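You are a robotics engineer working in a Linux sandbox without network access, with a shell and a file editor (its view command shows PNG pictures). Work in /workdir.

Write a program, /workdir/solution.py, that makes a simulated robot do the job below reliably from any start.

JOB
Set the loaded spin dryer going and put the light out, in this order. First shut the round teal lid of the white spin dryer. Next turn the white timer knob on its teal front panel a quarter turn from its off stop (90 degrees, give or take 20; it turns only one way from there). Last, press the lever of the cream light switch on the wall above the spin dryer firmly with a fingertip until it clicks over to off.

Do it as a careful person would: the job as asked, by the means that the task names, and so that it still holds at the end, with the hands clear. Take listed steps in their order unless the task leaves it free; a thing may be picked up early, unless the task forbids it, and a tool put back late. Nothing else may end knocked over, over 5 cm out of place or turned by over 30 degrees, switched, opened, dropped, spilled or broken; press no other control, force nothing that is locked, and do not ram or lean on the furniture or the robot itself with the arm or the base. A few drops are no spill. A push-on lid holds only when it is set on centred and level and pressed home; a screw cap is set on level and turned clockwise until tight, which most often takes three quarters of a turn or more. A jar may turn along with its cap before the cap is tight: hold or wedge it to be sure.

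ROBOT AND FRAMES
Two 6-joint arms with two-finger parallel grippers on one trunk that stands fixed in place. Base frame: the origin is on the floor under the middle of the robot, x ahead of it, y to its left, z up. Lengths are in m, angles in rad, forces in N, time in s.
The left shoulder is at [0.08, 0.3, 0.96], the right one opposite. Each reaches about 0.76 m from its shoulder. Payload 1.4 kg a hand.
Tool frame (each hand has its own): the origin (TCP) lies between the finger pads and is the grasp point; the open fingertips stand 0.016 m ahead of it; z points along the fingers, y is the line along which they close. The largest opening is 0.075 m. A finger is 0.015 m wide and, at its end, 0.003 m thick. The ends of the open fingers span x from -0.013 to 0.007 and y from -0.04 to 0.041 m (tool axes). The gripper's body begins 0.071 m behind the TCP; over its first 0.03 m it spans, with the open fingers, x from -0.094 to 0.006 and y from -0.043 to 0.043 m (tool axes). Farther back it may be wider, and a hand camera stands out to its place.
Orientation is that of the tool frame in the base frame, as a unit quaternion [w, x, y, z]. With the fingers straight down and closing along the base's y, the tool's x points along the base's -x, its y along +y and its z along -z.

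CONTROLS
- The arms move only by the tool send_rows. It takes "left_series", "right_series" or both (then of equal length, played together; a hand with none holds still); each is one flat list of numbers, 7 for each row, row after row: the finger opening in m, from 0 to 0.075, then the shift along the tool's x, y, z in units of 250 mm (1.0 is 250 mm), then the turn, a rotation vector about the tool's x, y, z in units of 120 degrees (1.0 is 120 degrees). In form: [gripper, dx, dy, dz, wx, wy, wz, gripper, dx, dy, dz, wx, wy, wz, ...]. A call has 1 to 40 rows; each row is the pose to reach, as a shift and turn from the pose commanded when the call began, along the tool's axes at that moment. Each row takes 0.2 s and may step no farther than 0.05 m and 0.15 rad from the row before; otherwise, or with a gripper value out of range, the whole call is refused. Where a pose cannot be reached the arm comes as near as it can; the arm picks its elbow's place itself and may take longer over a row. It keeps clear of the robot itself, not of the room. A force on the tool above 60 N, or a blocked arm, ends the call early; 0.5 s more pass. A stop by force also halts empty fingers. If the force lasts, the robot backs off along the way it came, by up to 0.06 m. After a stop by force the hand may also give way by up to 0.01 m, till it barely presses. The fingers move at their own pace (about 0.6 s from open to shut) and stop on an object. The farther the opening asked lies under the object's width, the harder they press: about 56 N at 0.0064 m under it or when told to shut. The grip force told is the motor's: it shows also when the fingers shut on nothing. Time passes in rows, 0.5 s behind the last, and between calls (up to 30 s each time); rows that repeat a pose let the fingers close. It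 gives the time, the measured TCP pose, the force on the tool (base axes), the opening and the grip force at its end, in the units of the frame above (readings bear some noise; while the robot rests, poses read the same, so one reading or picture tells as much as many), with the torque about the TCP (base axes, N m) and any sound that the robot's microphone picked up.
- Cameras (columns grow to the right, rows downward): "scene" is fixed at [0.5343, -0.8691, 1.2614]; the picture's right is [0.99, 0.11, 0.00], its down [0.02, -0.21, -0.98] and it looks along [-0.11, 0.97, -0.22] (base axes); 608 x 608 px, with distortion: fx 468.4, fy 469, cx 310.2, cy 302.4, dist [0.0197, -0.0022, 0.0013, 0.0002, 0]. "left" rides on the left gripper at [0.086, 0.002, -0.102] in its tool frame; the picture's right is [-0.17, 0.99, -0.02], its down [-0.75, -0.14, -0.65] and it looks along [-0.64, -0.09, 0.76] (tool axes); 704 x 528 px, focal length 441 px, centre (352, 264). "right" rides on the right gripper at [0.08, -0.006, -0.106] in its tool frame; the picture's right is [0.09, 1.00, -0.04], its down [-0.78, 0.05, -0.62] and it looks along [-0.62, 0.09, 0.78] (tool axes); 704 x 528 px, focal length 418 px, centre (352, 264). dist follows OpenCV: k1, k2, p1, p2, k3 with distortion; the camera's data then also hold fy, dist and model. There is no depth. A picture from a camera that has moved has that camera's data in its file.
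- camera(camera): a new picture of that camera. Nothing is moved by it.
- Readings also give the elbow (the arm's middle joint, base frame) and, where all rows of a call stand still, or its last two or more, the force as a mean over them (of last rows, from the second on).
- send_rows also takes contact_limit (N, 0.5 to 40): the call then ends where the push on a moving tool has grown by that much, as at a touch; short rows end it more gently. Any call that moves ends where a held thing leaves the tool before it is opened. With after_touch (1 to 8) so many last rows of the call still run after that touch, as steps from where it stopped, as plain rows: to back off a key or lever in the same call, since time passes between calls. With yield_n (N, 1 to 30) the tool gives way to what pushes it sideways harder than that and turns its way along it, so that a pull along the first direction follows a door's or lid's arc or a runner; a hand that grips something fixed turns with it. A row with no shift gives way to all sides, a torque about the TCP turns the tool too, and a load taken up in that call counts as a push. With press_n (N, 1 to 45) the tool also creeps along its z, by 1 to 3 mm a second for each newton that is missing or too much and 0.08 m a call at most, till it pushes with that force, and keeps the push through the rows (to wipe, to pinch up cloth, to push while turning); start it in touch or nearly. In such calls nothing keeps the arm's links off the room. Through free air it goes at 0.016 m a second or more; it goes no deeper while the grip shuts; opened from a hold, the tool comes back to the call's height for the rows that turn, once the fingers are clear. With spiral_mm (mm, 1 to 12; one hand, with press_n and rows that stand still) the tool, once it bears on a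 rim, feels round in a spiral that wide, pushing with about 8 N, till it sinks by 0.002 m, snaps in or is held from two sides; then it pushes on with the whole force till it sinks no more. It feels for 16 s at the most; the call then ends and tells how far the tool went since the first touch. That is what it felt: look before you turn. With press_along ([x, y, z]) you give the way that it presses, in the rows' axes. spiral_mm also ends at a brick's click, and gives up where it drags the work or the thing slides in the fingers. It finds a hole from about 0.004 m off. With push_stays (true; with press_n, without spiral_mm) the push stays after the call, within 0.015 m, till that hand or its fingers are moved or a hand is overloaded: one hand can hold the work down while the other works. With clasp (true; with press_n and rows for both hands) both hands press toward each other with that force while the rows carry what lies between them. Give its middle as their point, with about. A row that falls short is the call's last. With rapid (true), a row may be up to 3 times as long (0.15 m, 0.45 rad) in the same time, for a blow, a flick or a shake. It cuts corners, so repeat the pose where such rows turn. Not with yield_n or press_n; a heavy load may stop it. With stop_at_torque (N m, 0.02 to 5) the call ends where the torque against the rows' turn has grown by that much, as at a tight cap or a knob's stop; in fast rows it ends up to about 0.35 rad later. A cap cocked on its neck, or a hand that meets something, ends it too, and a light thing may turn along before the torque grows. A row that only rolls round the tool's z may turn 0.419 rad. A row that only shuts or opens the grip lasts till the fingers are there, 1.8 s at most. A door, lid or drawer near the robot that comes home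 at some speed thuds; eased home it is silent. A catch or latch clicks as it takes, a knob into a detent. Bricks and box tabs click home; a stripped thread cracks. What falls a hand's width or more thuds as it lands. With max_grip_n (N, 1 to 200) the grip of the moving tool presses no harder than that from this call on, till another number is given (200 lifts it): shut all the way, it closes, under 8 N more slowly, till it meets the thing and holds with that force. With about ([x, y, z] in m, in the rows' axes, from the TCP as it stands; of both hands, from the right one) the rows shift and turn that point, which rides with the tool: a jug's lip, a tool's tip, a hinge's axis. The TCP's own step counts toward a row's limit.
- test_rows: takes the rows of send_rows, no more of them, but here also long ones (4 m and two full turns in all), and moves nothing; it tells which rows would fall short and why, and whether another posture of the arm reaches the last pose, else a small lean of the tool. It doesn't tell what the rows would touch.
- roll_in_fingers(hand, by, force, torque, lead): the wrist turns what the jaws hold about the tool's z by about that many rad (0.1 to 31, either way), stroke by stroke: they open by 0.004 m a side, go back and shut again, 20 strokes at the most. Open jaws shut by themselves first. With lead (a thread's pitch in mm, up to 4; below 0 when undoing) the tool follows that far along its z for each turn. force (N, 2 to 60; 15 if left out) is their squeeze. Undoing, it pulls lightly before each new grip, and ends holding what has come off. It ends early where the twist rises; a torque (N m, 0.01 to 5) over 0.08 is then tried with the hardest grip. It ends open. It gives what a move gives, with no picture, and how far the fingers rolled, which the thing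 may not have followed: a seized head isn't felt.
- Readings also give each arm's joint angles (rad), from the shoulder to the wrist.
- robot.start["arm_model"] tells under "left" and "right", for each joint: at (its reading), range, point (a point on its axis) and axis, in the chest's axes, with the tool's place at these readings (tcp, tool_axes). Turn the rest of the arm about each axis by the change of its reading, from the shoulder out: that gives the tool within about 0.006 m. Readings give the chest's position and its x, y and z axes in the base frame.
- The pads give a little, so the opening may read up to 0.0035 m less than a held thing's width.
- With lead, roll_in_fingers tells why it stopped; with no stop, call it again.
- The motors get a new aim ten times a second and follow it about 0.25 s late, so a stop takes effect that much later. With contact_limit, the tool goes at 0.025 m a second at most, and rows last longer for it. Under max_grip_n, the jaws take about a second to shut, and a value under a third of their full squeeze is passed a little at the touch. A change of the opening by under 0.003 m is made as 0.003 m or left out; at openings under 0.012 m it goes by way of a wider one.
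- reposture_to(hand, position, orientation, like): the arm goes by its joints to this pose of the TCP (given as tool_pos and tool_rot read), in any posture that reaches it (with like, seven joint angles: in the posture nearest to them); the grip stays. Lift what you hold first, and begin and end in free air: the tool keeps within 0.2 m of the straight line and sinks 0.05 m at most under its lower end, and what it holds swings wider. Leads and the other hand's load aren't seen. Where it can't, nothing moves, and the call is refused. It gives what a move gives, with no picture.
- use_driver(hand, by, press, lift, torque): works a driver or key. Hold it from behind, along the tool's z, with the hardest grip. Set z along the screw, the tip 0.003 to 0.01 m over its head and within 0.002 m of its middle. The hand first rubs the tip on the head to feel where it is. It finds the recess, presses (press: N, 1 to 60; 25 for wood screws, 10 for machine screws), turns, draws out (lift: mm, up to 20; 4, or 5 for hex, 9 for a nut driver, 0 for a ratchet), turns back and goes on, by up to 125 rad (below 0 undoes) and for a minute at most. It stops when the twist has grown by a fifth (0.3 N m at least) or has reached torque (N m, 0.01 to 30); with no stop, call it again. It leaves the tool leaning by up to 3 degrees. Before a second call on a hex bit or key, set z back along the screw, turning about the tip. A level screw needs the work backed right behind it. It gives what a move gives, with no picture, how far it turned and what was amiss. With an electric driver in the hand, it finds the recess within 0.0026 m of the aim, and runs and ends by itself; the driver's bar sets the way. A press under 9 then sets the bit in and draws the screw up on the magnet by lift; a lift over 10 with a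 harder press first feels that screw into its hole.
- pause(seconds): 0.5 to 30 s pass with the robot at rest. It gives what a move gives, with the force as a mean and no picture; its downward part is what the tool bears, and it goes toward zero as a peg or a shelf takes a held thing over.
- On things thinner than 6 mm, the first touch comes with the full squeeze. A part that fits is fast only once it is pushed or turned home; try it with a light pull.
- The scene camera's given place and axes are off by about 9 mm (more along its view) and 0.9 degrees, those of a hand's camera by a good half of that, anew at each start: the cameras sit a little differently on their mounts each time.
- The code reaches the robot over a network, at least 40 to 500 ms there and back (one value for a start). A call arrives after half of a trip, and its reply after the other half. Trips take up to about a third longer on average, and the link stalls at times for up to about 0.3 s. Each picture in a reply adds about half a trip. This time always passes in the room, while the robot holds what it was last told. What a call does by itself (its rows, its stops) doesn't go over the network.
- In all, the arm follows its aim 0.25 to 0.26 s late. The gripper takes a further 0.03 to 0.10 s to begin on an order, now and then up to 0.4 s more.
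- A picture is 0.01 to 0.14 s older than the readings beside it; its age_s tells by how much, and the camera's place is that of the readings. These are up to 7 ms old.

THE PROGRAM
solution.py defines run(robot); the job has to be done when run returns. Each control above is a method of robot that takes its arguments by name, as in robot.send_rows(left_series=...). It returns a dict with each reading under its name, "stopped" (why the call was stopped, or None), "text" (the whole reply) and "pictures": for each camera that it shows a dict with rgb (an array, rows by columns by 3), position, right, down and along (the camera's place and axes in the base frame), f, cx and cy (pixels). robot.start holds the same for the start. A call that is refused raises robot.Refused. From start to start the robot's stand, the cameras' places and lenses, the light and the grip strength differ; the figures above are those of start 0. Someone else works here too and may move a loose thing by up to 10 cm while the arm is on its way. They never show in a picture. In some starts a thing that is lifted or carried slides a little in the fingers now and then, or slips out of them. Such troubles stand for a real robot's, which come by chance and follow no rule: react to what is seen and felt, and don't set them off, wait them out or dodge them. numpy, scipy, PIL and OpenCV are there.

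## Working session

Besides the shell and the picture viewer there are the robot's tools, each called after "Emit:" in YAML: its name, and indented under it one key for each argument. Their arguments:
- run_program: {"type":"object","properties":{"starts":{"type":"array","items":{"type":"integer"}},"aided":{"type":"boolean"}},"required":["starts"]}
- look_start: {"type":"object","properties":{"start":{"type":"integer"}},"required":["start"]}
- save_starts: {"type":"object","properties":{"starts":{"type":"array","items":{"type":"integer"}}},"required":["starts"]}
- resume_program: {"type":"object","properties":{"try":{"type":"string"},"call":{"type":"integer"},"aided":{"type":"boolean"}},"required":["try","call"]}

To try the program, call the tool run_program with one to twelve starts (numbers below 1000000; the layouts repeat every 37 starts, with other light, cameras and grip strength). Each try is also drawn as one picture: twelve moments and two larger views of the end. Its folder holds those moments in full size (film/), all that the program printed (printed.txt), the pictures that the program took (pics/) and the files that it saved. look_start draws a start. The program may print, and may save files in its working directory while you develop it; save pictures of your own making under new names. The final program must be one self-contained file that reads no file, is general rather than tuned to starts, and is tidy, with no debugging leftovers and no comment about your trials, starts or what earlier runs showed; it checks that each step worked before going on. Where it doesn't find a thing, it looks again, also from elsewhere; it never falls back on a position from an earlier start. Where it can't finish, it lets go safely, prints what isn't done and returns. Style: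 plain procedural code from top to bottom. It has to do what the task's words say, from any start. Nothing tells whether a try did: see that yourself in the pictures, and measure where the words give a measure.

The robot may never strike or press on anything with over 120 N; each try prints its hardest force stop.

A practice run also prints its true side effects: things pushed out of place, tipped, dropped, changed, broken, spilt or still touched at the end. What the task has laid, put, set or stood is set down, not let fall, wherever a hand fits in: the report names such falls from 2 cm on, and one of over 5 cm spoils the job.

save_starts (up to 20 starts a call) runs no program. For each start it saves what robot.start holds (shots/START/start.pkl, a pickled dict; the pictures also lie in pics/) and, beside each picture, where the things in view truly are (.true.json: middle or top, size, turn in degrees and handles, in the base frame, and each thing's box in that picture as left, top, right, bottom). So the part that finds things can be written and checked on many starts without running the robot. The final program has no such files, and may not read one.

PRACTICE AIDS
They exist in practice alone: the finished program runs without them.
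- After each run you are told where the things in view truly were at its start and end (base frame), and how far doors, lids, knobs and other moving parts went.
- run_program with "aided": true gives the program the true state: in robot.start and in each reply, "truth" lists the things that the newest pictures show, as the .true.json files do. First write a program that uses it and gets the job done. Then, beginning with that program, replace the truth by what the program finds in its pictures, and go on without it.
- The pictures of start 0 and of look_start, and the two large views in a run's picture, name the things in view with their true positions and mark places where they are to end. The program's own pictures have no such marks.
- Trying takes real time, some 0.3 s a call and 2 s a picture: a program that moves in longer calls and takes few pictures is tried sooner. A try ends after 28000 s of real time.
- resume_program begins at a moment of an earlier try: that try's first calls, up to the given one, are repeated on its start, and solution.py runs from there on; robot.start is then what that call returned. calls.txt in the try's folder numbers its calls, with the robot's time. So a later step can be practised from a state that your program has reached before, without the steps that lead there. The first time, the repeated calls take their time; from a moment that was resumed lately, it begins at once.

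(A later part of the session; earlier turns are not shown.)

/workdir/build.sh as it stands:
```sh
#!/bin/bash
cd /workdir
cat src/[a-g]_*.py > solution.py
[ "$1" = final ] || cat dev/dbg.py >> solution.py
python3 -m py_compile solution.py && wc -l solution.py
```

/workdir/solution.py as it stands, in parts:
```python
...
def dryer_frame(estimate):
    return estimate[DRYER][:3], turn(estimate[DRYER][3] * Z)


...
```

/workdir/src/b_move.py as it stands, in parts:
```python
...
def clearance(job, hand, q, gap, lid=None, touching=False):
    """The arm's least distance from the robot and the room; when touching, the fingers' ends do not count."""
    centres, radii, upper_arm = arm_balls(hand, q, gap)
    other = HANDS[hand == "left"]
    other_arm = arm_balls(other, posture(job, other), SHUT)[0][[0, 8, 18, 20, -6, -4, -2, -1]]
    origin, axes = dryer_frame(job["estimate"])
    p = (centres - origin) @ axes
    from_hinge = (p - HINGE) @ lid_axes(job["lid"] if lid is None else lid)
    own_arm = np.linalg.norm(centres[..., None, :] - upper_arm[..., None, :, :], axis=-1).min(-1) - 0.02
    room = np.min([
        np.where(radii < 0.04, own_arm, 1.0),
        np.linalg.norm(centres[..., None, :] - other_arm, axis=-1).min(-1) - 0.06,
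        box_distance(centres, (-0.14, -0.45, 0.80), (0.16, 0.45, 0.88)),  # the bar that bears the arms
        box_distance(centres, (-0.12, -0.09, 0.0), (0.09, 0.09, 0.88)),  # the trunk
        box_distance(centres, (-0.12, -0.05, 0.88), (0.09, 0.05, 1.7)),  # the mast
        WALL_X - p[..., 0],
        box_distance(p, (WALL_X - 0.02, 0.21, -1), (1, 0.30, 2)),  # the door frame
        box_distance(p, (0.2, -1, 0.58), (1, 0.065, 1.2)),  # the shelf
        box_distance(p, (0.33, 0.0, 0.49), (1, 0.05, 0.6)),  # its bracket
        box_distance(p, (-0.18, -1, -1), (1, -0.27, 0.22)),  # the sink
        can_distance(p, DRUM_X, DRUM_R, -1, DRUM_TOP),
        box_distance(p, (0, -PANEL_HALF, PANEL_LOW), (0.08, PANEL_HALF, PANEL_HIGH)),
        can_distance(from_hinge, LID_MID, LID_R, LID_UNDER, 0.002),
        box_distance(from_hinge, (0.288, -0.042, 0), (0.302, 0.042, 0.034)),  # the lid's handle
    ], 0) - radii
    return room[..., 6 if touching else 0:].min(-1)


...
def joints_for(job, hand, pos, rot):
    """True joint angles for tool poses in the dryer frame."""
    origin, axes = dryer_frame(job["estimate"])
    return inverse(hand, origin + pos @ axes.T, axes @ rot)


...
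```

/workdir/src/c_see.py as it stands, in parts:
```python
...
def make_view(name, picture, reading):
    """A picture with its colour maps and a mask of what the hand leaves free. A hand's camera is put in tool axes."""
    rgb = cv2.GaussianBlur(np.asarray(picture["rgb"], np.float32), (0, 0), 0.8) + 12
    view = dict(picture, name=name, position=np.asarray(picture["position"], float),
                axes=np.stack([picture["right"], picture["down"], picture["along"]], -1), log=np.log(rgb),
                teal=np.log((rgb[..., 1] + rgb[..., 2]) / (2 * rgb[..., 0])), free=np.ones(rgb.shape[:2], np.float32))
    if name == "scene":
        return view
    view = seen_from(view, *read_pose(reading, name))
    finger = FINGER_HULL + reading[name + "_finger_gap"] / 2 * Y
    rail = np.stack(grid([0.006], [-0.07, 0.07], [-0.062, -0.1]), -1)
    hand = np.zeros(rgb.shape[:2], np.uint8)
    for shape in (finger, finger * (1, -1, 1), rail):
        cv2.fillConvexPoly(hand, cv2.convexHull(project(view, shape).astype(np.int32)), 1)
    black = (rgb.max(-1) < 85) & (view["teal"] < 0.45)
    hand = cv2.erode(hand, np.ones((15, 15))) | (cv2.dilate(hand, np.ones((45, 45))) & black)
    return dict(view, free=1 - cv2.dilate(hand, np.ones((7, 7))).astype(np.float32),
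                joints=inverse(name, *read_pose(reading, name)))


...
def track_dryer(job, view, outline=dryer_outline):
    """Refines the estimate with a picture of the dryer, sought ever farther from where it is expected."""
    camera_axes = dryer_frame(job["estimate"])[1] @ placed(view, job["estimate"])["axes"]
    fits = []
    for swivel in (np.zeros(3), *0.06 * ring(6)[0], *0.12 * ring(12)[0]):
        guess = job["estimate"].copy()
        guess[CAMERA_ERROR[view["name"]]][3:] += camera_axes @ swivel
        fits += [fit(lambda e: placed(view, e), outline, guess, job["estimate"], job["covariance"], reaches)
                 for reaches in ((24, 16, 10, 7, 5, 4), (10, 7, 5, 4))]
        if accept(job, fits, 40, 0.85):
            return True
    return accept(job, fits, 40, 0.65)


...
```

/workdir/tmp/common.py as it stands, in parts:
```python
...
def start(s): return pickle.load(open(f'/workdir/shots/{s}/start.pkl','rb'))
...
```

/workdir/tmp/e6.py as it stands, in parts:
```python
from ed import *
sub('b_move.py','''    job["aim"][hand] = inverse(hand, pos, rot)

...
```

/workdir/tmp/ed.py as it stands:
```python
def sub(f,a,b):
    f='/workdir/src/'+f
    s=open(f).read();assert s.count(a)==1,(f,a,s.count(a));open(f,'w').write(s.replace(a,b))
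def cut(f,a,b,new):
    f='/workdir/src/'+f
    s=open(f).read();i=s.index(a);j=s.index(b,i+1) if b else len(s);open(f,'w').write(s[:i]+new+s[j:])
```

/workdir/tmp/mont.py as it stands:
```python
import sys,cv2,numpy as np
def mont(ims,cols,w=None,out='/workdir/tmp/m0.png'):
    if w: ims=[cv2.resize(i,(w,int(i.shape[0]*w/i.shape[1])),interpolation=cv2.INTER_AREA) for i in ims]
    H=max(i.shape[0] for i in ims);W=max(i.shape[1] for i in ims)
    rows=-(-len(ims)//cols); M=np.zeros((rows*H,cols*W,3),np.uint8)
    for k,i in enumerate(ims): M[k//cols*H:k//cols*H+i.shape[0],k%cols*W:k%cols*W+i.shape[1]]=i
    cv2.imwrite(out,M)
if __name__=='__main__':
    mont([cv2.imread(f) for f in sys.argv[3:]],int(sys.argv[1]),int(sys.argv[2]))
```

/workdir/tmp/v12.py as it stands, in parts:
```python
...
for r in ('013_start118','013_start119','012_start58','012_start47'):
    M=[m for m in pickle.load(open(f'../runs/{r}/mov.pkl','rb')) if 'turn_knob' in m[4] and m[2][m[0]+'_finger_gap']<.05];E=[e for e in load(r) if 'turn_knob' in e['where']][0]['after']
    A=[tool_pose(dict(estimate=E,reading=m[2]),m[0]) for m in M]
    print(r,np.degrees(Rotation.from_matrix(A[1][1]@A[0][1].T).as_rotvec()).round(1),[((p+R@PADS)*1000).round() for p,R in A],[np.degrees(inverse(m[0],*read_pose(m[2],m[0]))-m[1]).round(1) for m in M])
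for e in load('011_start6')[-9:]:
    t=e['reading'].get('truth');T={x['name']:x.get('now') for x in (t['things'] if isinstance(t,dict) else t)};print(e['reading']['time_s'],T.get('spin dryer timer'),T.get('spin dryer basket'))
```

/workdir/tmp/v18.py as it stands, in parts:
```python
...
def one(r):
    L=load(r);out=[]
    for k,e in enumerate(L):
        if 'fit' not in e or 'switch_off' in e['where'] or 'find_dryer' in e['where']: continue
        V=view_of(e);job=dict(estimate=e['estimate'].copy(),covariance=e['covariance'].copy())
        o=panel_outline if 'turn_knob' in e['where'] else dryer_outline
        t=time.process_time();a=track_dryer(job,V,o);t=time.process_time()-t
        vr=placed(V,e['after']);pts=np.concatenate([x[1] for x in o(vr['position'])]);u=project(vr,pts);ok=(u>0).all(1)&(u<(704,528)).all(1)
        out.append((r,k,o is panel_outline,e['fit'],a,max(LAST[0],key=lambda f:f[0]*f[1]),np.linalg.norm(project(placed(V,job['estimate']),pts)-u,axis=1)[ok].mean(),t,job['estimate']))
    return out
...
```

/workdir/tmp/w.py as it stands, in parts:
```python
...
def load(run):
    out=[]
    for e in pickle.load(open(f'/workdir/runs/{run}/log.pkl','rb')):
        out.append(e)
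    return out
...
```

View /workdir/tmp/m0.png

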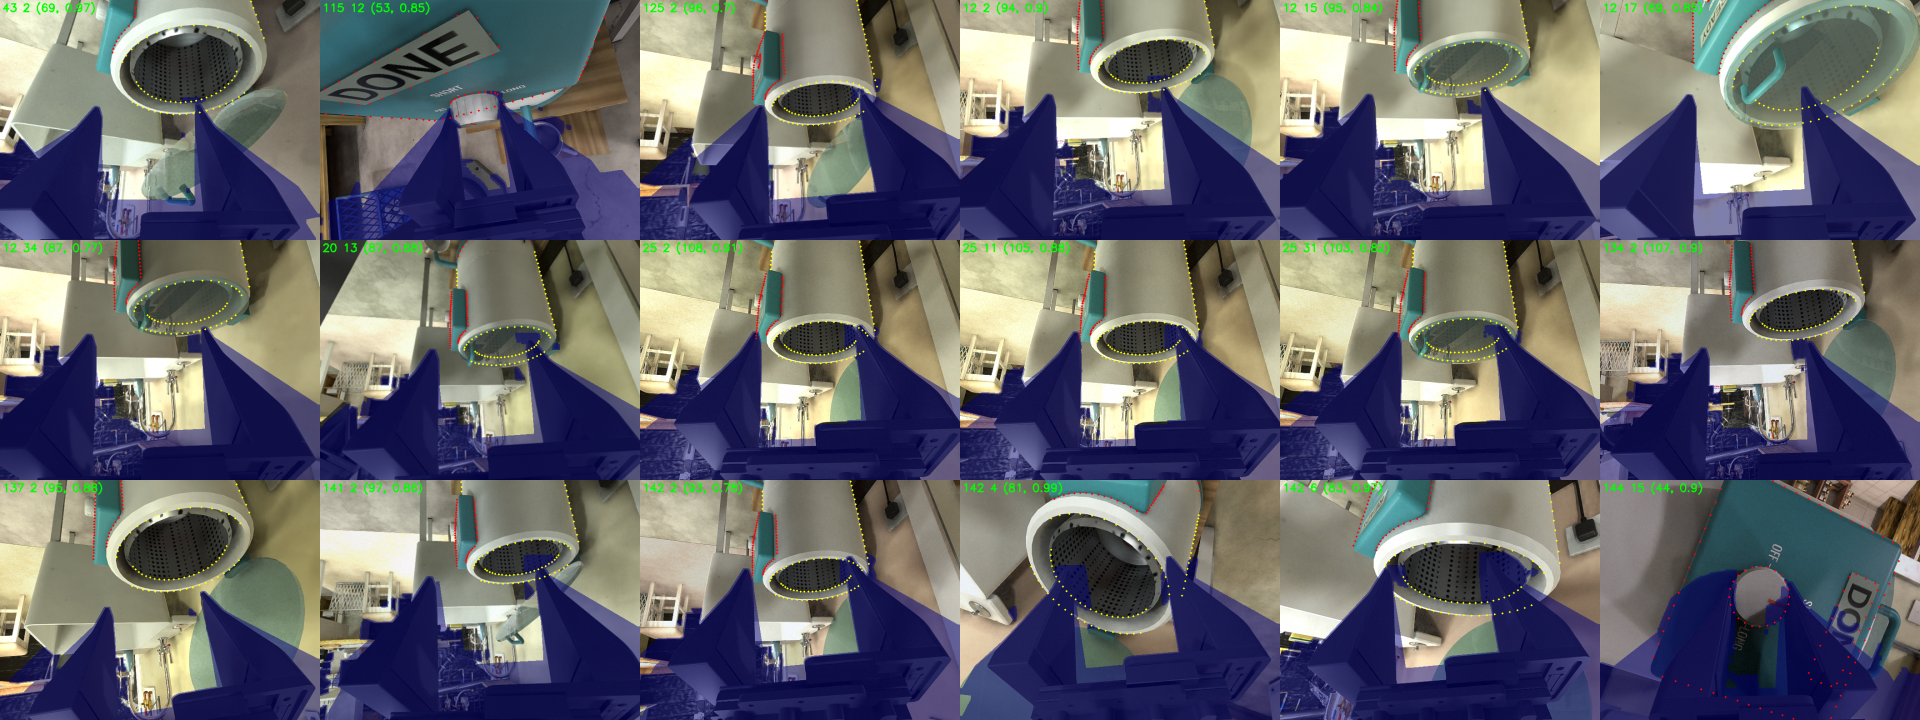

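```bash
cd /workdir/tmp; cat > v19.py <<'E'
exec(open('w.py').read())
for r in ('011_start6','011_start10'):
    for m in pickle.load(open(f'../runs/{r}/mov.pkl','rb')):
        if 'turn_knob' in m[4]: print(r,m[2]['time_s'],m[2][m[0]+'_finger_gap'],m[3],m[2].get('heard'))
    for e in load(r)[-8:]:
        t=e['reading'].get('truth');T={x['name']:x.get('now') for x in (t['things'] if isinstance(t,dict) else t)};print(e['reading']['time_s'],T.get('spin dryer timer'),T.get('spin dryer basket'),e['reading'].get('heard'))
ims=[]
for r in sorted(glob.glob('../runs/015_*')):
    e=[e for e in load(os.path.basename(r)) if 'turn_knob' in e['where']][-1]
    im=np.ascontiguousarray(cv2.imdecode(e['png'],1)[...,::-1]);cv2.putText(im,r[12:],(5,30),0,1,(0,255,0),2);ims.append(im)
mont(ims,4,420)
E
python3 v19.py; grep -h "heard" ../runs/015_*/trace.txt | sed 's/.*\[.heard/heard/' | sort | uniq -c
```

```text
011_start6 75.9 0.0751 [-0.0, 0.0, 36.0] None
011_start6 79.3 0.0751 [-0.0, 0.0, 36.0] None
011_start6 80.2 0.0751 [-0.0, 0.0, 36.0] None
011_start6 82.0 0.0751 [-0.0, 0.0, 36.0] None
011_start6 83.0 0.0751 [-0.0, 0.0, 36.0] None
011_start6 86.0 0.0396 [-0.0, -0.0, 36.0] None
011_start6 93.1 0.0396 [-0.0, 90.6, 36.0] None
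011_start6 96.6 0.0745 [-0.0, 81.6, 36.0] None
011_start6 98.1 0.0745 [-0.0, 68.0, 36.0] None
011_start6 104.0 0.0745 [-0.0, 15.0, 36.0] None
70.0 0.0 0.0 None
77.1 0.0 0.0 None
94.2 90.7 4700.6 None
108.4 3.9 None None
115.1 3.9 None None
124.2 3.9 None None
153.8 3.9 None None
160.1 3.9 None None
011_start10 73.8 0.075 [-0.0, 0.0, None] None
011_start10 76.9 0.075 [-0.0, 0.0, None] None
011_start10 78.3 0.075 [-0.0, 0.0, None] None
011_start10 79.0 0.075 [-0.0, 0.0, None] None
011_start10 82.0 0.0417 [-0.0, 0.2, None] None
011_start10 87.4 0.0399 [-0.0, 86.4, None] None
011_start10 90.1 0.0747 [-0.0, 77.4, None] None
011_start10 93.0 0.0747 [-0.0, 50.8, None] None
011_start10 98.7 0.0747 [-0.0, 3.9, None] None
69.9 0.0 None None
74.8 0.0 0.0 None
88.4 86.4 3763.4 None
103.7 3.9 None None
107.8 3.9 None None
117.7 3.9 None None
143.6 3.9 None None
150.1 3.9 None None
     12 heard: click']
      3 heard: thud']
```

View /workdir/tmp/m0.png

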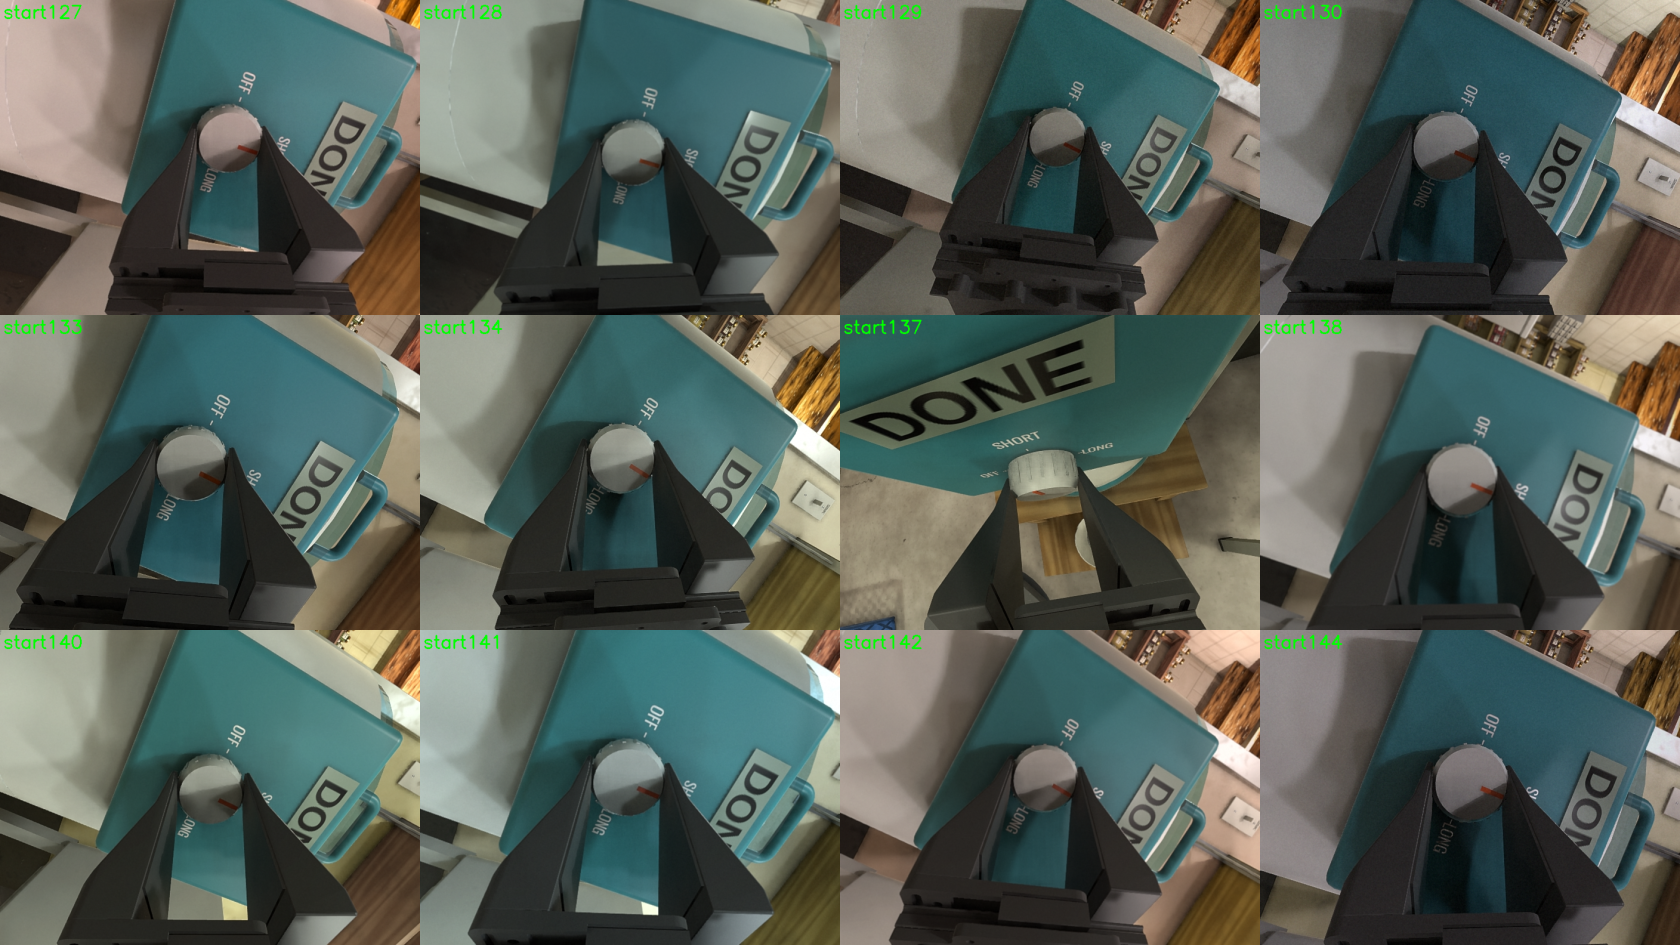

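```bash
cd /workdir; ./build.sh final; python3 -m pyflakes solution.py 2>&1 | head; awk 'length>120{print FILENAME": "FNR": "length}' solution.py; python3 - <<'E'
import ast,re
s=open('/workdir/solution.py').read();t=ast.parse(s)
names=set()
for n in t.body:
    if isinstance(n,ast.FunctionDef): names.add(n.name)
    elif isinstance(n,ast.Assign):
        for x in ast.walk(n.targets[0]):
            if isinstance(x,ast.Name): names.add(x.id)
loads={x.id for x in ast.walk(t) if isinstance(x,ast.Name) and isinstance(x.ctx,ast.Load)}
print('unused',names-loads)
for f in t.body:
    if isinstance(f,ast.FunctionDef):
        st={x.id for x in ast.walk(f) if isinstance(x,ast.Name) and isinstance(x.ctx,ast.Store)}|{a.arg for a in f.args.args}
        ld={x.id for x in ast.walk(f) if isinstance(x,ast.Name) and isinstance(x.ctx,ast.Load)}
        if st-ld-{'_'}: print(f.name,st-ld)
print(re.findall(r'.*(?:open\(|pickle|truth|debug|print\().*',s))
print(re.findall(r'\n{4,}',s), repr(s[-80:]))
E
grep -n "^# " solution.py
```

```text
1058 solution.py
python3.13: No module named pyflakes
unused {'run'}
follow {'origin'}
finger_outline {'eye'}
['        print(f"Trouble: {trouble}.")', '        print("Not done: " + ", ".join(name for _, name in to_do) + ".")', '        print("Done: the lid is shut, the timer was given a quarter turn and the light is off.")']
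['\n\n\n\n\n'] 'ne: the lid is shut, the timer was given a quarter turn and the light is off.")\n'
16:# The arms; their joints are swing, shoulder, elbow, wrist pitch, wrist yaw and roll.
25:# The hand, in tool axes.
35:# The shape of the dryer. The lid's own frame runs from the hinge to its front, left and out of its top.
46:# The shape of the switch, from the middle of its plate's face.
51:# The parts of the running estimate, and how far each may be off before anything has been seen.
59:# Geometry
139:# Keeping clear
225:# Moving
356:# Pictures
415:# Outlines: lists of edges, each with its kind, its points, its tangents and the directions across it
494:# Fitting outlines to pictures
605:# Finding the dryer
726:# The lid
798:# The timer knob
871:# The light switch
1010:# The job
```

```bash
cd /workdir/tmp; python3 - <<'E'
from ed import *
import glob
sub('b_move.py','''    origin, axes = dryer_frame(job["estimate"])
    q = joints_for(job, hand, pos - job''','''    axes = dryer_frame(job["estimate"])[1]
    q = joints_for(job, hand, pos - job''')
for k,f in enumerate(sorted(glob.glob('/workdir/src/[a-g]_*.py'))):
    s=open(f).read().strip('\n')
    open(f,'w').write(('\n\n' if k else '')+s+'\n')
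E
cd ..; ./build.sh final; python3 -c "
import re;s=open('solution.py').read();print([s[m.start()-40:m.end()+30] for m in re.finditer(r'\n{4,}',s)])"; md5sum solution.py
```

```text
1056 solution.py
[]
44b0b93cac8e14446f5996c66ffbddc9  solution.py
```

Emit:
run_program:
  starts: [1004,2029,3033,4512,5871,6090,7777,8146,9355,10423,21057,32999]

```text
start 1004: the program ran to its end; ended at 152 s after 85 calls; force stops 0; side effects: none; picture: runs/016_start1004/film.png
truly, at the start (base frame, m): spin dryer lid middle [0.699, 0.044, 0.965], turned to 65.1 degrees (shut 0.0, open 88.0); spin dryer timer middle [0.473, -0.142, 0.672], turned to 0.0 degrees (shut 0.0, open 180.0); sink light switch middle [0.699, 0.226, 1.251], turned to 36.0 degrees (shut 0.0, open 36.0); spin dryer plug middle [0.679, 0.261, 0.617], turned -51.0 degrees
truly, at the end (base frame, m): spin dryer lid middle [0.63, -0.012, 0.809], turned to -0.0 degrees (shut 0.0, open 88.0); spin dryer timer middle [0.473, -0.142, 0.672], turned to 3.9 degrees (shut 0.0, open 180.0); sink light switch middle [0.699, 0.226, 1.244], turned to -0.0 degrees (shut 0.0, open 36.0)
truly, parts that move: spin dryer lid turns from 0 (shut) to 88 (open) degrees: 65.1 at the start, -0 to 65.1 on the way, -0 at the end; spin dryer timer turns from 0 (shut) to 180 (open) degrees: 0 at the start, 0 to 88.2 on the way, 3.9 at the end; sink light switch turns from 0 (shut) to 36 (open) degrees: 36 at the start, -0 to 36 on the way, -0 at the end; spin dryer basket turns from 0 (shut) to 360 (open) degrees: 0 at the start, 0 to 6370.4 on the way, 6370.4 at the end
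Done: the lid is shut, the timer was given a quarter turn and the light is off.

start 2029: the program ran to its end; ended at 182 s after 86 calls; force stops 0; side effects: none; picture: runs/016_start2029/film.png
truly, at the start (base frame, m): spin dryer lid middle [0.727, 0.096, 0.967], turned to 69.1 degrees (shut 0.0, open 88.0); spin dryer timer middle [0.496, -0.101, 0.669], turned to 0.0 degrees (shut 0.0, open 180.0); sink light switch middle [0.716, 0.27, 1.248], turned to 36.0 degrees (shut 0.0, open 36.0); spin dryer plug middle [0.696, 0.305, 0.614], turned -50.0 degrees
truly, at the end (base frame, m): spin dryer lid middle [0.651, 0.031, 0.806], turned to -0.0 degrees (shut 0.0, open 88.0); spin dryer timer middle [0.496, -0.101, 0.669], turned to 4.0 degrees (shut 0.0, open 180.0); sink light switch middle [0.716, 0.27, 1.241], turned to -0.0 degrees (shut 0.0, open 36.0)
truly, parts that move: spin dryer lid turns from 0 (shut) to 88 (open) degrees: 69.1 at the start, -0 to 69.1 on the way, -0 at the end; spin dryer timer turns from 0 (shut) to 180 (open) degrees: 0 at the start, 0 to 91.8 on the way, 4 at the end; sink light switch turns from 0 (shut) to 36 (open) degrees: 36 at the start, -0 to 36 on the way, -0 at the end; spin dryer basket turns from 0 (shut) to 360 (open) degrees: 0 at the start, 0 to 6977.6 on the way, 6977.6 at the end
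Done: the lid is shut, the timer was given a quarter turn and the light is off.

start 3033: the program ran to its end; ended at 184 s after 92 calls; force stops 0; side effects: none; picture: runs/016_start3033/film.png
truly, at the start (base frame, m): spin dryer lid middle [0.765, 0.224, 0.983], turned to 76.7 degrees (shut 0.0, open 88.0); spin dryer timer middle [0.557, -0.024, 0.678], turned to 0.0 degrees (shut 0.0, open 180.0); sink light switch middle [0.712, 0.379, 1.256], turned to 36.0 degrees (shut 0.0, open 36.0); spin dryer plug middle [0.685, 0.409, 0.623], turned -40.0 degrees; spin dryer basket middle [0.689, 0.134, 0.629], turned to 0.0 degrees (shut 0.0, open 360.0)
truly, at the end (base frame, m): spin dryer lid middle [0.688, 0.132, 0.814], turned to -0.0 degrees (shut 0.0, open 88.0); spin dryer timer middle [0.557, -0.024, 0.678], turned to 3.9 degrees (shut 0.0, open 180.0); sink light switch middle [0.712, 0.379, 1.249], turned to -0.0 degrees (shut 0.0, open 36.0)
truly, parts that move: spin dryer lid turns from 0 (shut) to 88 (open) degrees: 76.7 at the start, -0 to 76.7 on the way, -0 at the end; spin dryer timer turns from 0 (shut) to 180 (open) degrees: 0 at the start, 0 to 88.7 on the way, 3.9 at the end; sink light switch turns from 0 (shut) to 36 (open) degrees: 36 at the start, -0 to 36 on the way, -0 at the end; spin dryer basket turns from 0 (shut) to 360 (open) degrees: 0 at the start, 0 to 6383.6 on the way, 6383.6 at the end
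Done: the lid is shut, the timer was given a quarter turn and the light is off.

start 4512: the program ran to its end; ended at 155 s after 87 calls; force stops 0; side effects: none; picture: runs/016_start4512/film.png
truly, at the start (base frame, m): spin dryer lid middle [0.748, 0.174, 0.983], turned to 71.2 degrees (shut 0.0, open 88.0); spin dryer timer middle [0.546, -0.06, 0.683], turned to 0.0 degrees (shut 0.0, open 180.0); sink light switch middle [0.707, 0.341, 1.262], turned to 36.0 degrees (shut 0.0, open 36.0); spin dryer plug middle [0.681, 0.372, 0.628], turned -41.0 degrees; spin dryer basket middle [0.681, 0.096, 0.635], turned to 0.0 degrees (shut 0.0, open 360.0)
truly, at the end (base frame, m): spin dryer lid middle [0.679, 0.094, 0.82], turned to -0.0 degrees (shut 0.0, open 88.0); spin dryer timer middle [0.546, -0.06, 0.683], turned to 3.9 degrees (shut 0.0, open 180.0); sink light switch middle [0.707, 0.341, 1.255], turned to -0.0 degrees (shut 0.0, open 36.0)
truly, parts that move: spin dryer lid turns from 0 (shut) to 88 (open) degrees: 71.2 at the start, -0 to 71.2 on the way, -0 at the end; spin dryer timer turns from 0 (shut) to 180 (open) degrees: 0 at the start, 0 to 89.1 on the way, 3.9 at the end; sink light switch turns from 0 (shut) to 36 (open) degrees: 36 at the start, -0 to 36 on the way, -0 at the end; spin dryer basket turns from 0 (shut) to 360 (open) degrees: 0 at the start, 0 to 5783 on the way, 5783 at the end
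Done: the lid is shut, the timer was given a quarter turn and the light is off.

start 5871: the program ran to its end; ended at 168 s after 88 calls; force stops 0; side effects: none; picture: runs/016_start5871/film.png
truly, at the start (base frame, m): spin dryer lid middle [0.742, 0.116, 0.977], turned to 79.5 degrees (shut 0.0, open 88.0); spin dryer timer middle [0.487, -0.098, 0.67], turned to 0.0 degrees (shut 0.0, open 180.0); sink light switch middle [0.711, 0.272, 1.248], turned to 36.0 degrees (shut 0.0, open 36.0); spin dryer plug middle [0.69, 0.307, 0.614], turned -50.0 degrees; spin dryer basket middle [0.645, 0.035, 0.621], turned to 0.0 degrees (shut 0.0, open 360.0)
truly, at the end (base frame, m): spin dryer lid middle [0.644, 0.033, 0.806], turned to -0.0 degrees (shut 0.0, open 88.0); spin dryer timer middle [0.487, -0.098, 0.67], turned to 4.0 degrees (shut 0.0, open 180.0); sink light switch middle [0.711, 0.272, 1.241], turned to -0.0 degrees (shut 0.0, open 36.0)
truly, parts that move: spin dryer lid turns from 0 (shut) to 88 (open) degrees: 79.5 at the start, -0 to 79.5 on the way, -0 at the end; spin dryer timer turns from 0 (shut) to 180 (open) degrees: 0 at the start, 0 to 92.2 on the way, 4 at the end; sink light switch turns from 0 (shut) to 36 (open) degrees: 36 at the start, -0 to 36 on the way, -0 at the end; spin dryer basket turns from 0 (shut) to 360 (open) degrees: 0 at the start, 0 to 6766.4 on the way, 6766.4 at the end
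Done: the lid is shut, the timer was given a quarter turn and the light is off.

start 6090: the program ran to its end; ended at 176 s after 94 calls; force stops 0; side effects: none; picture: runs/016_start6090/film.png
truly, at the start (base frame, m): spin dryer lid middle [0.758, 0.211, 0.984], turned to 84.2 degrees (shut 0.0, open 88.0); spin dryer timer middle [0.522, -0.043, 0.674], turned to 0.0 degrees (shut 0.0, open 180.0); sink light switch middle [0.698, 0.352, 1.252], turned to 36.0 degrees (shut 0.0, open 36.0); spin dryer plug middle [0.673, 0.384, 0.619], turned -43.0 degrees; spin dryer basket middle [0.663, 0.108, 0.625], turned to 0.0 degrees (shut 0.0, open 360.0)
truly, at the end (base frame, m): spin dryer lid middle [0.661, 0.107, 0.81], turned to -0.0 degrees (shut 0.0, open 88.0); spin dryer timer middle [0.522, -0.043, 0.674], turned to 3.9 degrees (shut 0.0, open 180.0); sink light switch middle [0.698, 0.352, 1.245], turned to -0.0 degrees (shut 0.0, open 36.0)
truly, parts that move: spin dryer lid turns from 0 (shut) to 88 (open) degrees: 84.2 at the start, -0 to 84.2 on the way, -0 at the end; spin dryer timer turns from 0 (shut) to 180 (open) degrees: 0 at the start, 0 to 90.8 on the way, 3.9 at the end; sink light switch turns from 0 (shut) to 36 (open) degrees: 36 at the start, -0 to 36 on the way, -0 at the end; spin dryer basket turns from 0 (shut) to 360 (open) degrees: 0 at the start, 0 to 6931.4 on the way, 6931.4 at the end
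Done: the lid is shut, the timer was given a quarter turn and the light is off.

start 7777: the program ran to its end; ended at 167 s after 89 calls; force stops 0; side effects: none; picture: runs/016_start7777/film.png
truly, at the start (base frame, m): spin dryer lid middle [0.672, 0.131, 0.951], turned to 51.5 degrees (shut 0.0, open 88.0); spin dryer timer middle [0.49, -0.056, 0.681], turned to 0.0 degrees (shut 0.0, open 180.0); sink light switch middle [0.674, 0.335, 1.259], turned to 36.0 degrees (shut 0.0, open 36.0); spin dryer plug middle [0.65, 0.367, 0.626], turned -44.0 degrees; spin dryer basket middle [0.634, 0.092, 0.633], turned to 0.0 degrees (shut 0.0, open 360.0)
truly, at the end (base frame, m): spin dryer lid middle [0.632, 0.09, 0.818], turned to -0.0 degrees (shut 0.0, open 88.0); spin dryer timer middle [0.49, -0.056, 0.681], turned to 3.9 degrees (shut 0.0, open 180.0); sink light switch middle [0.674, 0.335, 1.253], turned to -0.0 degrees (shut 0.0, open 36.0)
truly, parts that move: spin dryer lid turns from 0 (shut) to 88 (open) degrees: 51.5 at the start, -0 to 51.5 on the way, -0 at the end; spin dryer timer turns from 0 (shut) to 180 (open) degrees: 0 at the start, 0 to 90.8 on the way, 3.9 at the end; sink light switch turns from 0 (shut) to 36 (open) degrees: 36 at the start, -0 to 36 on the way, -0 at the end; spin dryer basket turns from 0 (shut) to 360 (open) degrees: 0 at the start, 0 to 6337.4 on the way, 6337.4 at the end
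Done: the lid is shut, the timer was given a quarter turn and the light is off.

start 8146: the program ran to its end; ended at 178 s after 81 calls; force stops 0; side effects: none; picture: runs/016_start8146/film.png
truly, at the start (base frame, m): spin dryer lid middle [0.401, 0.586, 0.932], turned to 45.3 degrees (shut 0.0, open 88.0); spin dryer timer middle [0.411, 0.338, 0.675], turned to 0.0 degrees (shut 0.0, open 180.0); sink light switch middle [0.255, 0.741, 1.253], turned to 36.0 degrees (shut 0.0, open 36.0); spin dryer plug middle [0.214, 0.746, 0.62], turned 2.0 degrees; spin dryer basket middle [0.403, 0.544, 0.626], turned to 0.0 degrees (shut 0.0, open 360.0)
truly, at the end (base frame, m): spin dryer lid middle [0.403, 0.542, 0.811], turned to -0.0 degrees (shut 0.0, open 88.0); spin dryer timer middle [0.411, 0.338, 0.675], turned to 4.0 degrees (shut 0.0, open 180.0); sink light switch middle [0.255, 0.741, 1.246], turned to -0.0 degrees (shut 0.0, open 36.0); spin dryer basket middle [0.403, 0.544, 0.626], turned to 14226.6 degrees (shut 0.0, open 360.0)
truly, parts that move: spin dryer lid turns from 0 (shut) to 88 (open) degrees: 45.3 at the start, -0 to 45.3 on the way, -0 at the end; spin dryer timer turns from 0 (shut) to 180 (open) degrees: 0 at the start, 0 to 91 on the way, 4 at the end; sink light switch turns from 0 (shut) to 36 (open) degrees: 36 at the start, -0 to 36 on the way, -0 at the end; spin dryer basket turns from 0 (shut) to 360 (open) degrees: 0 at the start, 0 to 14226.6 on the way, 14226.6 at the end
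Done: the lid is shut, the timer was given a quarter turn and the light is off.

start 9355: the program ran to its end; ended at 178 s after 89 calls; force stops 0; side effects: none; picture: runs/016_start9355/film.png
truly, at the start (base frame, m): spin dryer lid middle [0.727, 0.096, 0.967], turned to 69.1 degrees (shut 0.0, open 88.0); spin dryer timer middle [0.496, -0.101, 0.669], turned to 0.0 degrees (shut 0.0, open 180.0); spin dryer plug middle [0.696, 0.305, 0.614], turned -50.0 degrees
truly, at the end (base frame, m): spin dryer lid middle [0.651, 0.031, 0.806], turned to -0.0 degrees (shut 0.0, open 88.0); spin dryer timer middle [0.496, -0.101, 0.669], turned to 4.0 degrees (shut 0.0, open 180.0); sink light switch middle [0.716, 0.27, 1.241], turned to -0.0 degrees (shut 0.0, open 36.0)
truly, parts that move: spin dryer lid turns from 0 (shut) to 88 (open) degrees: 69.1 at the start, -0 to 69.1 on the way, -0 at the end; spin dryer timer turns from 0 (shut) to 180 (open) degrees: 0 at the start, 0 to 93.6 on the way, 4 at the end; spin dryer basket turns from 0 (shut) to 360 (open) degrees: 0 at the start, 0 to 7631 on the way, 7631 at the end; sink light switch turns from 0 (shut) to 36 (open) degrees: 36 at the start, -0 to 36 on the way, -0 at the end
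Done: the lid is shut, the timer was given a quarter turn and the light is off.

start 10423: the program ran to its end; ended at 179 s after 93 calls; force stops 0; side effects: none; picture: runs/016_start10423/film.png
truly, at the start (base frame, m): spin dryer lid middle [0.441, 0.626, 0.969], turned to 66.9 degrees (shut 0.0, open 88.0); spin dryer timer middle [0.442, 0.329, 0.674], turned to 0.0 degrees (shut 0.0, open 180.0); sink light switch middle [0.3, 0.736, 1.253], turned to 36.0 degrees (shut 0.0, open 36.0); spin dryer plug middle [0.26, 0.743, 0.619], turned 0.0 degrees; spin dryer basket middle [0.441, 0.535, 0.626], turned to 0.0 degrees (shut 0.0, open 360.0)
truly, at the end (base frame, m): spin dryer lid middle [0.441, 0.533, 0.811], turned to -0.0 degrees (shut 0.0, open 88.0); spin dryer timer middle [0.442, 0.329, 0.674], turned to 3.9 degrees (shut 0.0, open 180.0); sink light switch middle [0.3, 0.736, 1.246], turned to -0.0 degrees (shut 0.0, open 36.0)
truly, parts that move: spin dryer lid turns from 0 (shut) to 88 (open) degrees: 66.9 at the start, -0 to 66.9 on the way, -0 at the end; spin dryer timer turns from 0 (shut) to 180 (open) degrees: 0 at the start, 0 to 83 on the way, 3.9 at the end; sink light switch turns from 0 (shut) to 36 (open) degrees: 36 at the start, -0 to 36 on the way, -0 at the end; spin dryer basket turns from 0 (shut) to 360 (open) degrees: 0 at the start, 0 to 6674 on the way, 6674 at the end
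Done: the lid is shut, the timer was given a quarter turn and the light is off.

start 21057: the program ran to its end; ended at 152 s after 79 calls; force stops 0; side effects: none; picture: runs/016_start21057/film.png
truly, at the start (base frame, m): spin dryer lid middle [0.428, 0.597, 0.926], turned to 40.5 degrees (shut 0.0, open 88.0); spin dryer timer middle [0.44, 0.358, 0.679], turned to 0.0 degrees (shut 0.0, open 180.0); sink light switch middle [0.281, 0.76, 1.257], turned to 36.0 degrees (shut 0.0, open 36.0); spin dryer plug middle [0.24, 0.765, 0.624], turned 3.0 degrees; spin dryer basket middle [0.43, 0.564, 0.63], turned to 0.0 degrees (shut 0.0, open 360.0)
truly, at the end (base frame, m): spin dryer lid middle [0.43, 0.562, 0.815], turned to -0.0 degrees (shut 0.0, open 88.0); spin dryer timer middle [0.44, 0.358, 0.679], turned to 3.9 degrees (shut 0.0, open 180.0); sink light switch middle [0.281, 0.76, 1.25], turned to -0.0 degrees (shut 0.0, open 36.0); spin dryer basket middle [0.43, 0.564, 0.63], turned to 13236.6 degrees (shut 0.0, open 360.0)
truly, parts that move: spin dryer lid turns from 0 (shut) to 88 (open) degrees: 40.5 at the start, -0 to 40.5 on the way, -0 at the end; spin dryer timer turns from 0 (shut) to 180 (open) degrees: 0 at the start, 0 to 93.4 on the way, 3.9 at the end; sink light switch turns from 0 (shut) to 36 (open) degrees: 36 at the start, -0 to 36 on the way, -0 at the end; spin dryer basket turns from 0 (shut) to 360 (open) degrees: 0 at the start, 0 to 13236.6 on the way, 13236.6 at the end
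Done: the lid is shut, the timer was given a quarter turn and the light is off.

start 32999: the program ran to its end; ended at 174 s after 90 calls; force stops 0; side effects: none; picture: runs/016_start32999/film.png
truly, at the start (base frame, m): spin dryer lid middle [0.433, 0.643, 0.97], turned to 71.9 degrees (shut 0.0, open 88.0); spin dryer timer middle [0.441, 0.332, 0.669], turned to 0.0 degrees (shut 0.0, open 180.0); sink light switch middle [0.291, 0.737, 1.247], turned to 36.0 degrees (shut 0.0, open 36.0); spin dryer plug middle [0.251, 0.743, 0.614], turned 1.0 degrees; spin dryer basket middle [0.436, 0.538, 0.62], turned to 0.0 degrees (shut 0.0, open 360.0)
truly, at the end (base frame, m): spin dryer lid middle [0.436, 0.536, 0.805], turned to -0.0 degrees (shut 0.0, open 88.0); spin dryer timer middle [0.441, 0.332, 0.669], turned to 4.0 degrees (shut 0.0, open 180.0); sink light switch middle [0.291, 0.737, 1.24], turned to -0.0 degrees (shut 0.0, open 36.0)
truly, parts that move: spin dryer lid turns from 0 (shut) to 88 (open) degrees: 71.9 at the start, -0 to 71.9 on the way, -0 at the end; spin dryer timer turns from 0 (shut) to 180 (open) degrees: 0 at the start, 0 to 92.7 on the way, 4 at the end; sink light switch turns from 0 (shut) to 36 (open) degrees: 36 at the start, -0 to 36 on the way, -0 at the end; spin dryer basket turns from 0 (shut) to 360 (open) degrees: 0 at the start, 0 to 7538.6 on the way, 7538.6 at the end
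Done: the lid is shut, the timer was given a quarter turn and the light is off.
```

```bash
cd /workdir; for s in 8146 21057 32999; do echo $s; awk '{d=$2-p; p=$2; printf "%s:%s(%.1f) ", $1, substr($4,1,4), d} END{print ""}' runs/016_start$s/calls.txt | cut -d' ' -f36-; done; grep -h "" runs/013_start115/calls.txt | awk '{d=$2-p; p=$2; printf "%s:%s(%.1f) ", $1, substr($4,1,4), d} END{print ""}' | cut -d' ' -f36-; ls runs/016_start8146/pics | head -50
```

```text
8146
36:came(0.4) 37:paus(1.8) 38:came(0.4) 39:paus(3.7) 40:came(0.4) 41:send(8.0) 42:paus(1.5) 43:came(0.5) 44:send(2.0) 45:send(2.0) 46:send(2.2) 47:send(1.1) 48:send(2.9) 49:send(5.7) 50:send(1.8) 51:paus(1.4) 52:came(0.5) 53:send(4.1) 54:send(1.9) 55:send(6.1) 56:send(1.6) 57:send(3.1) 58:paus(1.5) 59:came(0.5) 60:send(5.9) 61:paus(1.5) 62:came(0.4) 63:send(4.7) 64:send(2.5) 65:paus(1.5) 66:came(0.5) 67:send(2.2) 68:send(1.2) 69:send(2.1) 70:send(1.4) 71:send(1.3) 72:send(1.4) 73:send(1.4) 74:send(1.4) 75:send(3.7) 76:send(2.0) 77:paus(1.4) 78:came(0.5) 79:send(2.7) 80:send(2.0) 81:send(4.0) 
21057
36:came(0.2) 37:paus(1.3) 38:came(0.2) 39:paus(3.3) 40:came(0.1) 41:send(7.9) 42:paus(1.1) 43:came(0.2) 44:send(3.2) 45:send(1.9) 46:send(0.8) 47:send(1.7) 48:send(0.8) 49:send(2.4) 50:send(5.6) 51:send(2.2) 52:paus(1.2) 53:came(0.1) 54:send(2.5) 55:send(1.5) 56:send(5.8) 57:send(1.2) 58:send(3.1) 59:paus(1.2) 60:came(0.1) 61:send(3.0) 62:paus(1.2) 63:came(0.1) 64:send(4.2) 65:send(2.3) 66:paus(1.2) 67:came(0.1) 68:send(1.8) 69:send(0.8) 70:send(2.1) 71:send(1.2) 72:send(1.0) 73:send(2.7) 74:send(1.6) 75:paus(1.2) 76:came(0.1) 77:send(2.5) 78:send(1.6) 79:send(3.7) 
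32999
36:came(0.1) 37:paus(1.2) 38:came(0.1) 39:paus(3.2) 40:came(0.1) 41:send(4.7) 42:send(4.4) 43:send(3.7) 44:send(2.6) 45:send(1.9) 46:send(1.1) 47:paus(1.1) 48:came(0.1) 49:paus(2.4) 50:came(0.1) 51:paus(3.1) 52:came(0.1) 53:send(7.4) 54:paus(1.1) 55:came(0.1) 56:send(1.7) 57:send(1.8) 58:send(0.8) 59:send(1.8) 60:send(2.2) 61:send(5.3) 62:send(2.0) 63:paus(1.1) 64:came(0.1) 65:send(2.4) 66:send(1.4) 67:send(5.7) 68:send(1.2) 69:send(3.0) 70:paus(1.1) 71:came(0.1) 72:send(5.5) 73:paus(1.1) 74:came(0.1) 75:send(4.3) 76:send(2.1) 77:paus(1.1) 78:came(0.1) 79:send(1.7) 80:send(0.8) 81:send(1.8) 82:send(1.0) 83:send(1.0) 84:send(2.6) 85:send(2.4) 86:paus(1.1) 87:came(0.0) 88:send(2.2) 89:send(1.5) 90:send(3.6) 
36:came(0.2) 37:paus(1.4) 38:came(0.2) 39:paus(1.6) 40:came(0.2) 41:send(5.8) 42:paus(1.2) 43:came(0.2) 44:send(1.8) 45:send(1.9) 46:send(1.0) 47:send(0.8) 48:send(1.8) 49:send(0.9) 50:send(2.1) 51:send(5.5) 52:send(2.3) 53:paus(1.2) 54:came(0.2) 55:send(2.2) 56:send(1.5) 57:send(5.8) 58:send(3.2) 59:paus(1.3) 60:came(0.2) 61:send(5.8) 62:paus(1.2) 63:came(0.2) 64:send(4.5) 65:send(2.3) 66:paus(1.2) 67:came(0.2) 68:send(1.9) 69:send(0.9) 70:send(2.1) 71:send(1.1) 72:send(1.1) 73:send(2.7) 74:send(2.6) 75:paus(1.2) 76:came(0.3) 77:send(2.3) 78:send(1.7) 79:send(3.7) 
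000_left.json
000_left.png
000_right.json
000_right.png
000_scene.json
000_scene.png
007_scene.json
007_scene.png
012_scene.json
012_scene.png
014_left.json
014_left.png
016_right.json
016_right.png
020_left.json
020_left.png
024_left.json
024_left.png
030_right.json
030_right.png
034_right.json
034_right.png
047_scene.json
047_scene.png
049_left.json
049_left.png
052_right.json
052_right.png
056_left.json
056_left.png
068_left.json
068_left.png
077_left.json
077_left.png
082_left.json
082_left.png
087_left.json
087_left.png
101_left.json
101_left.png
```

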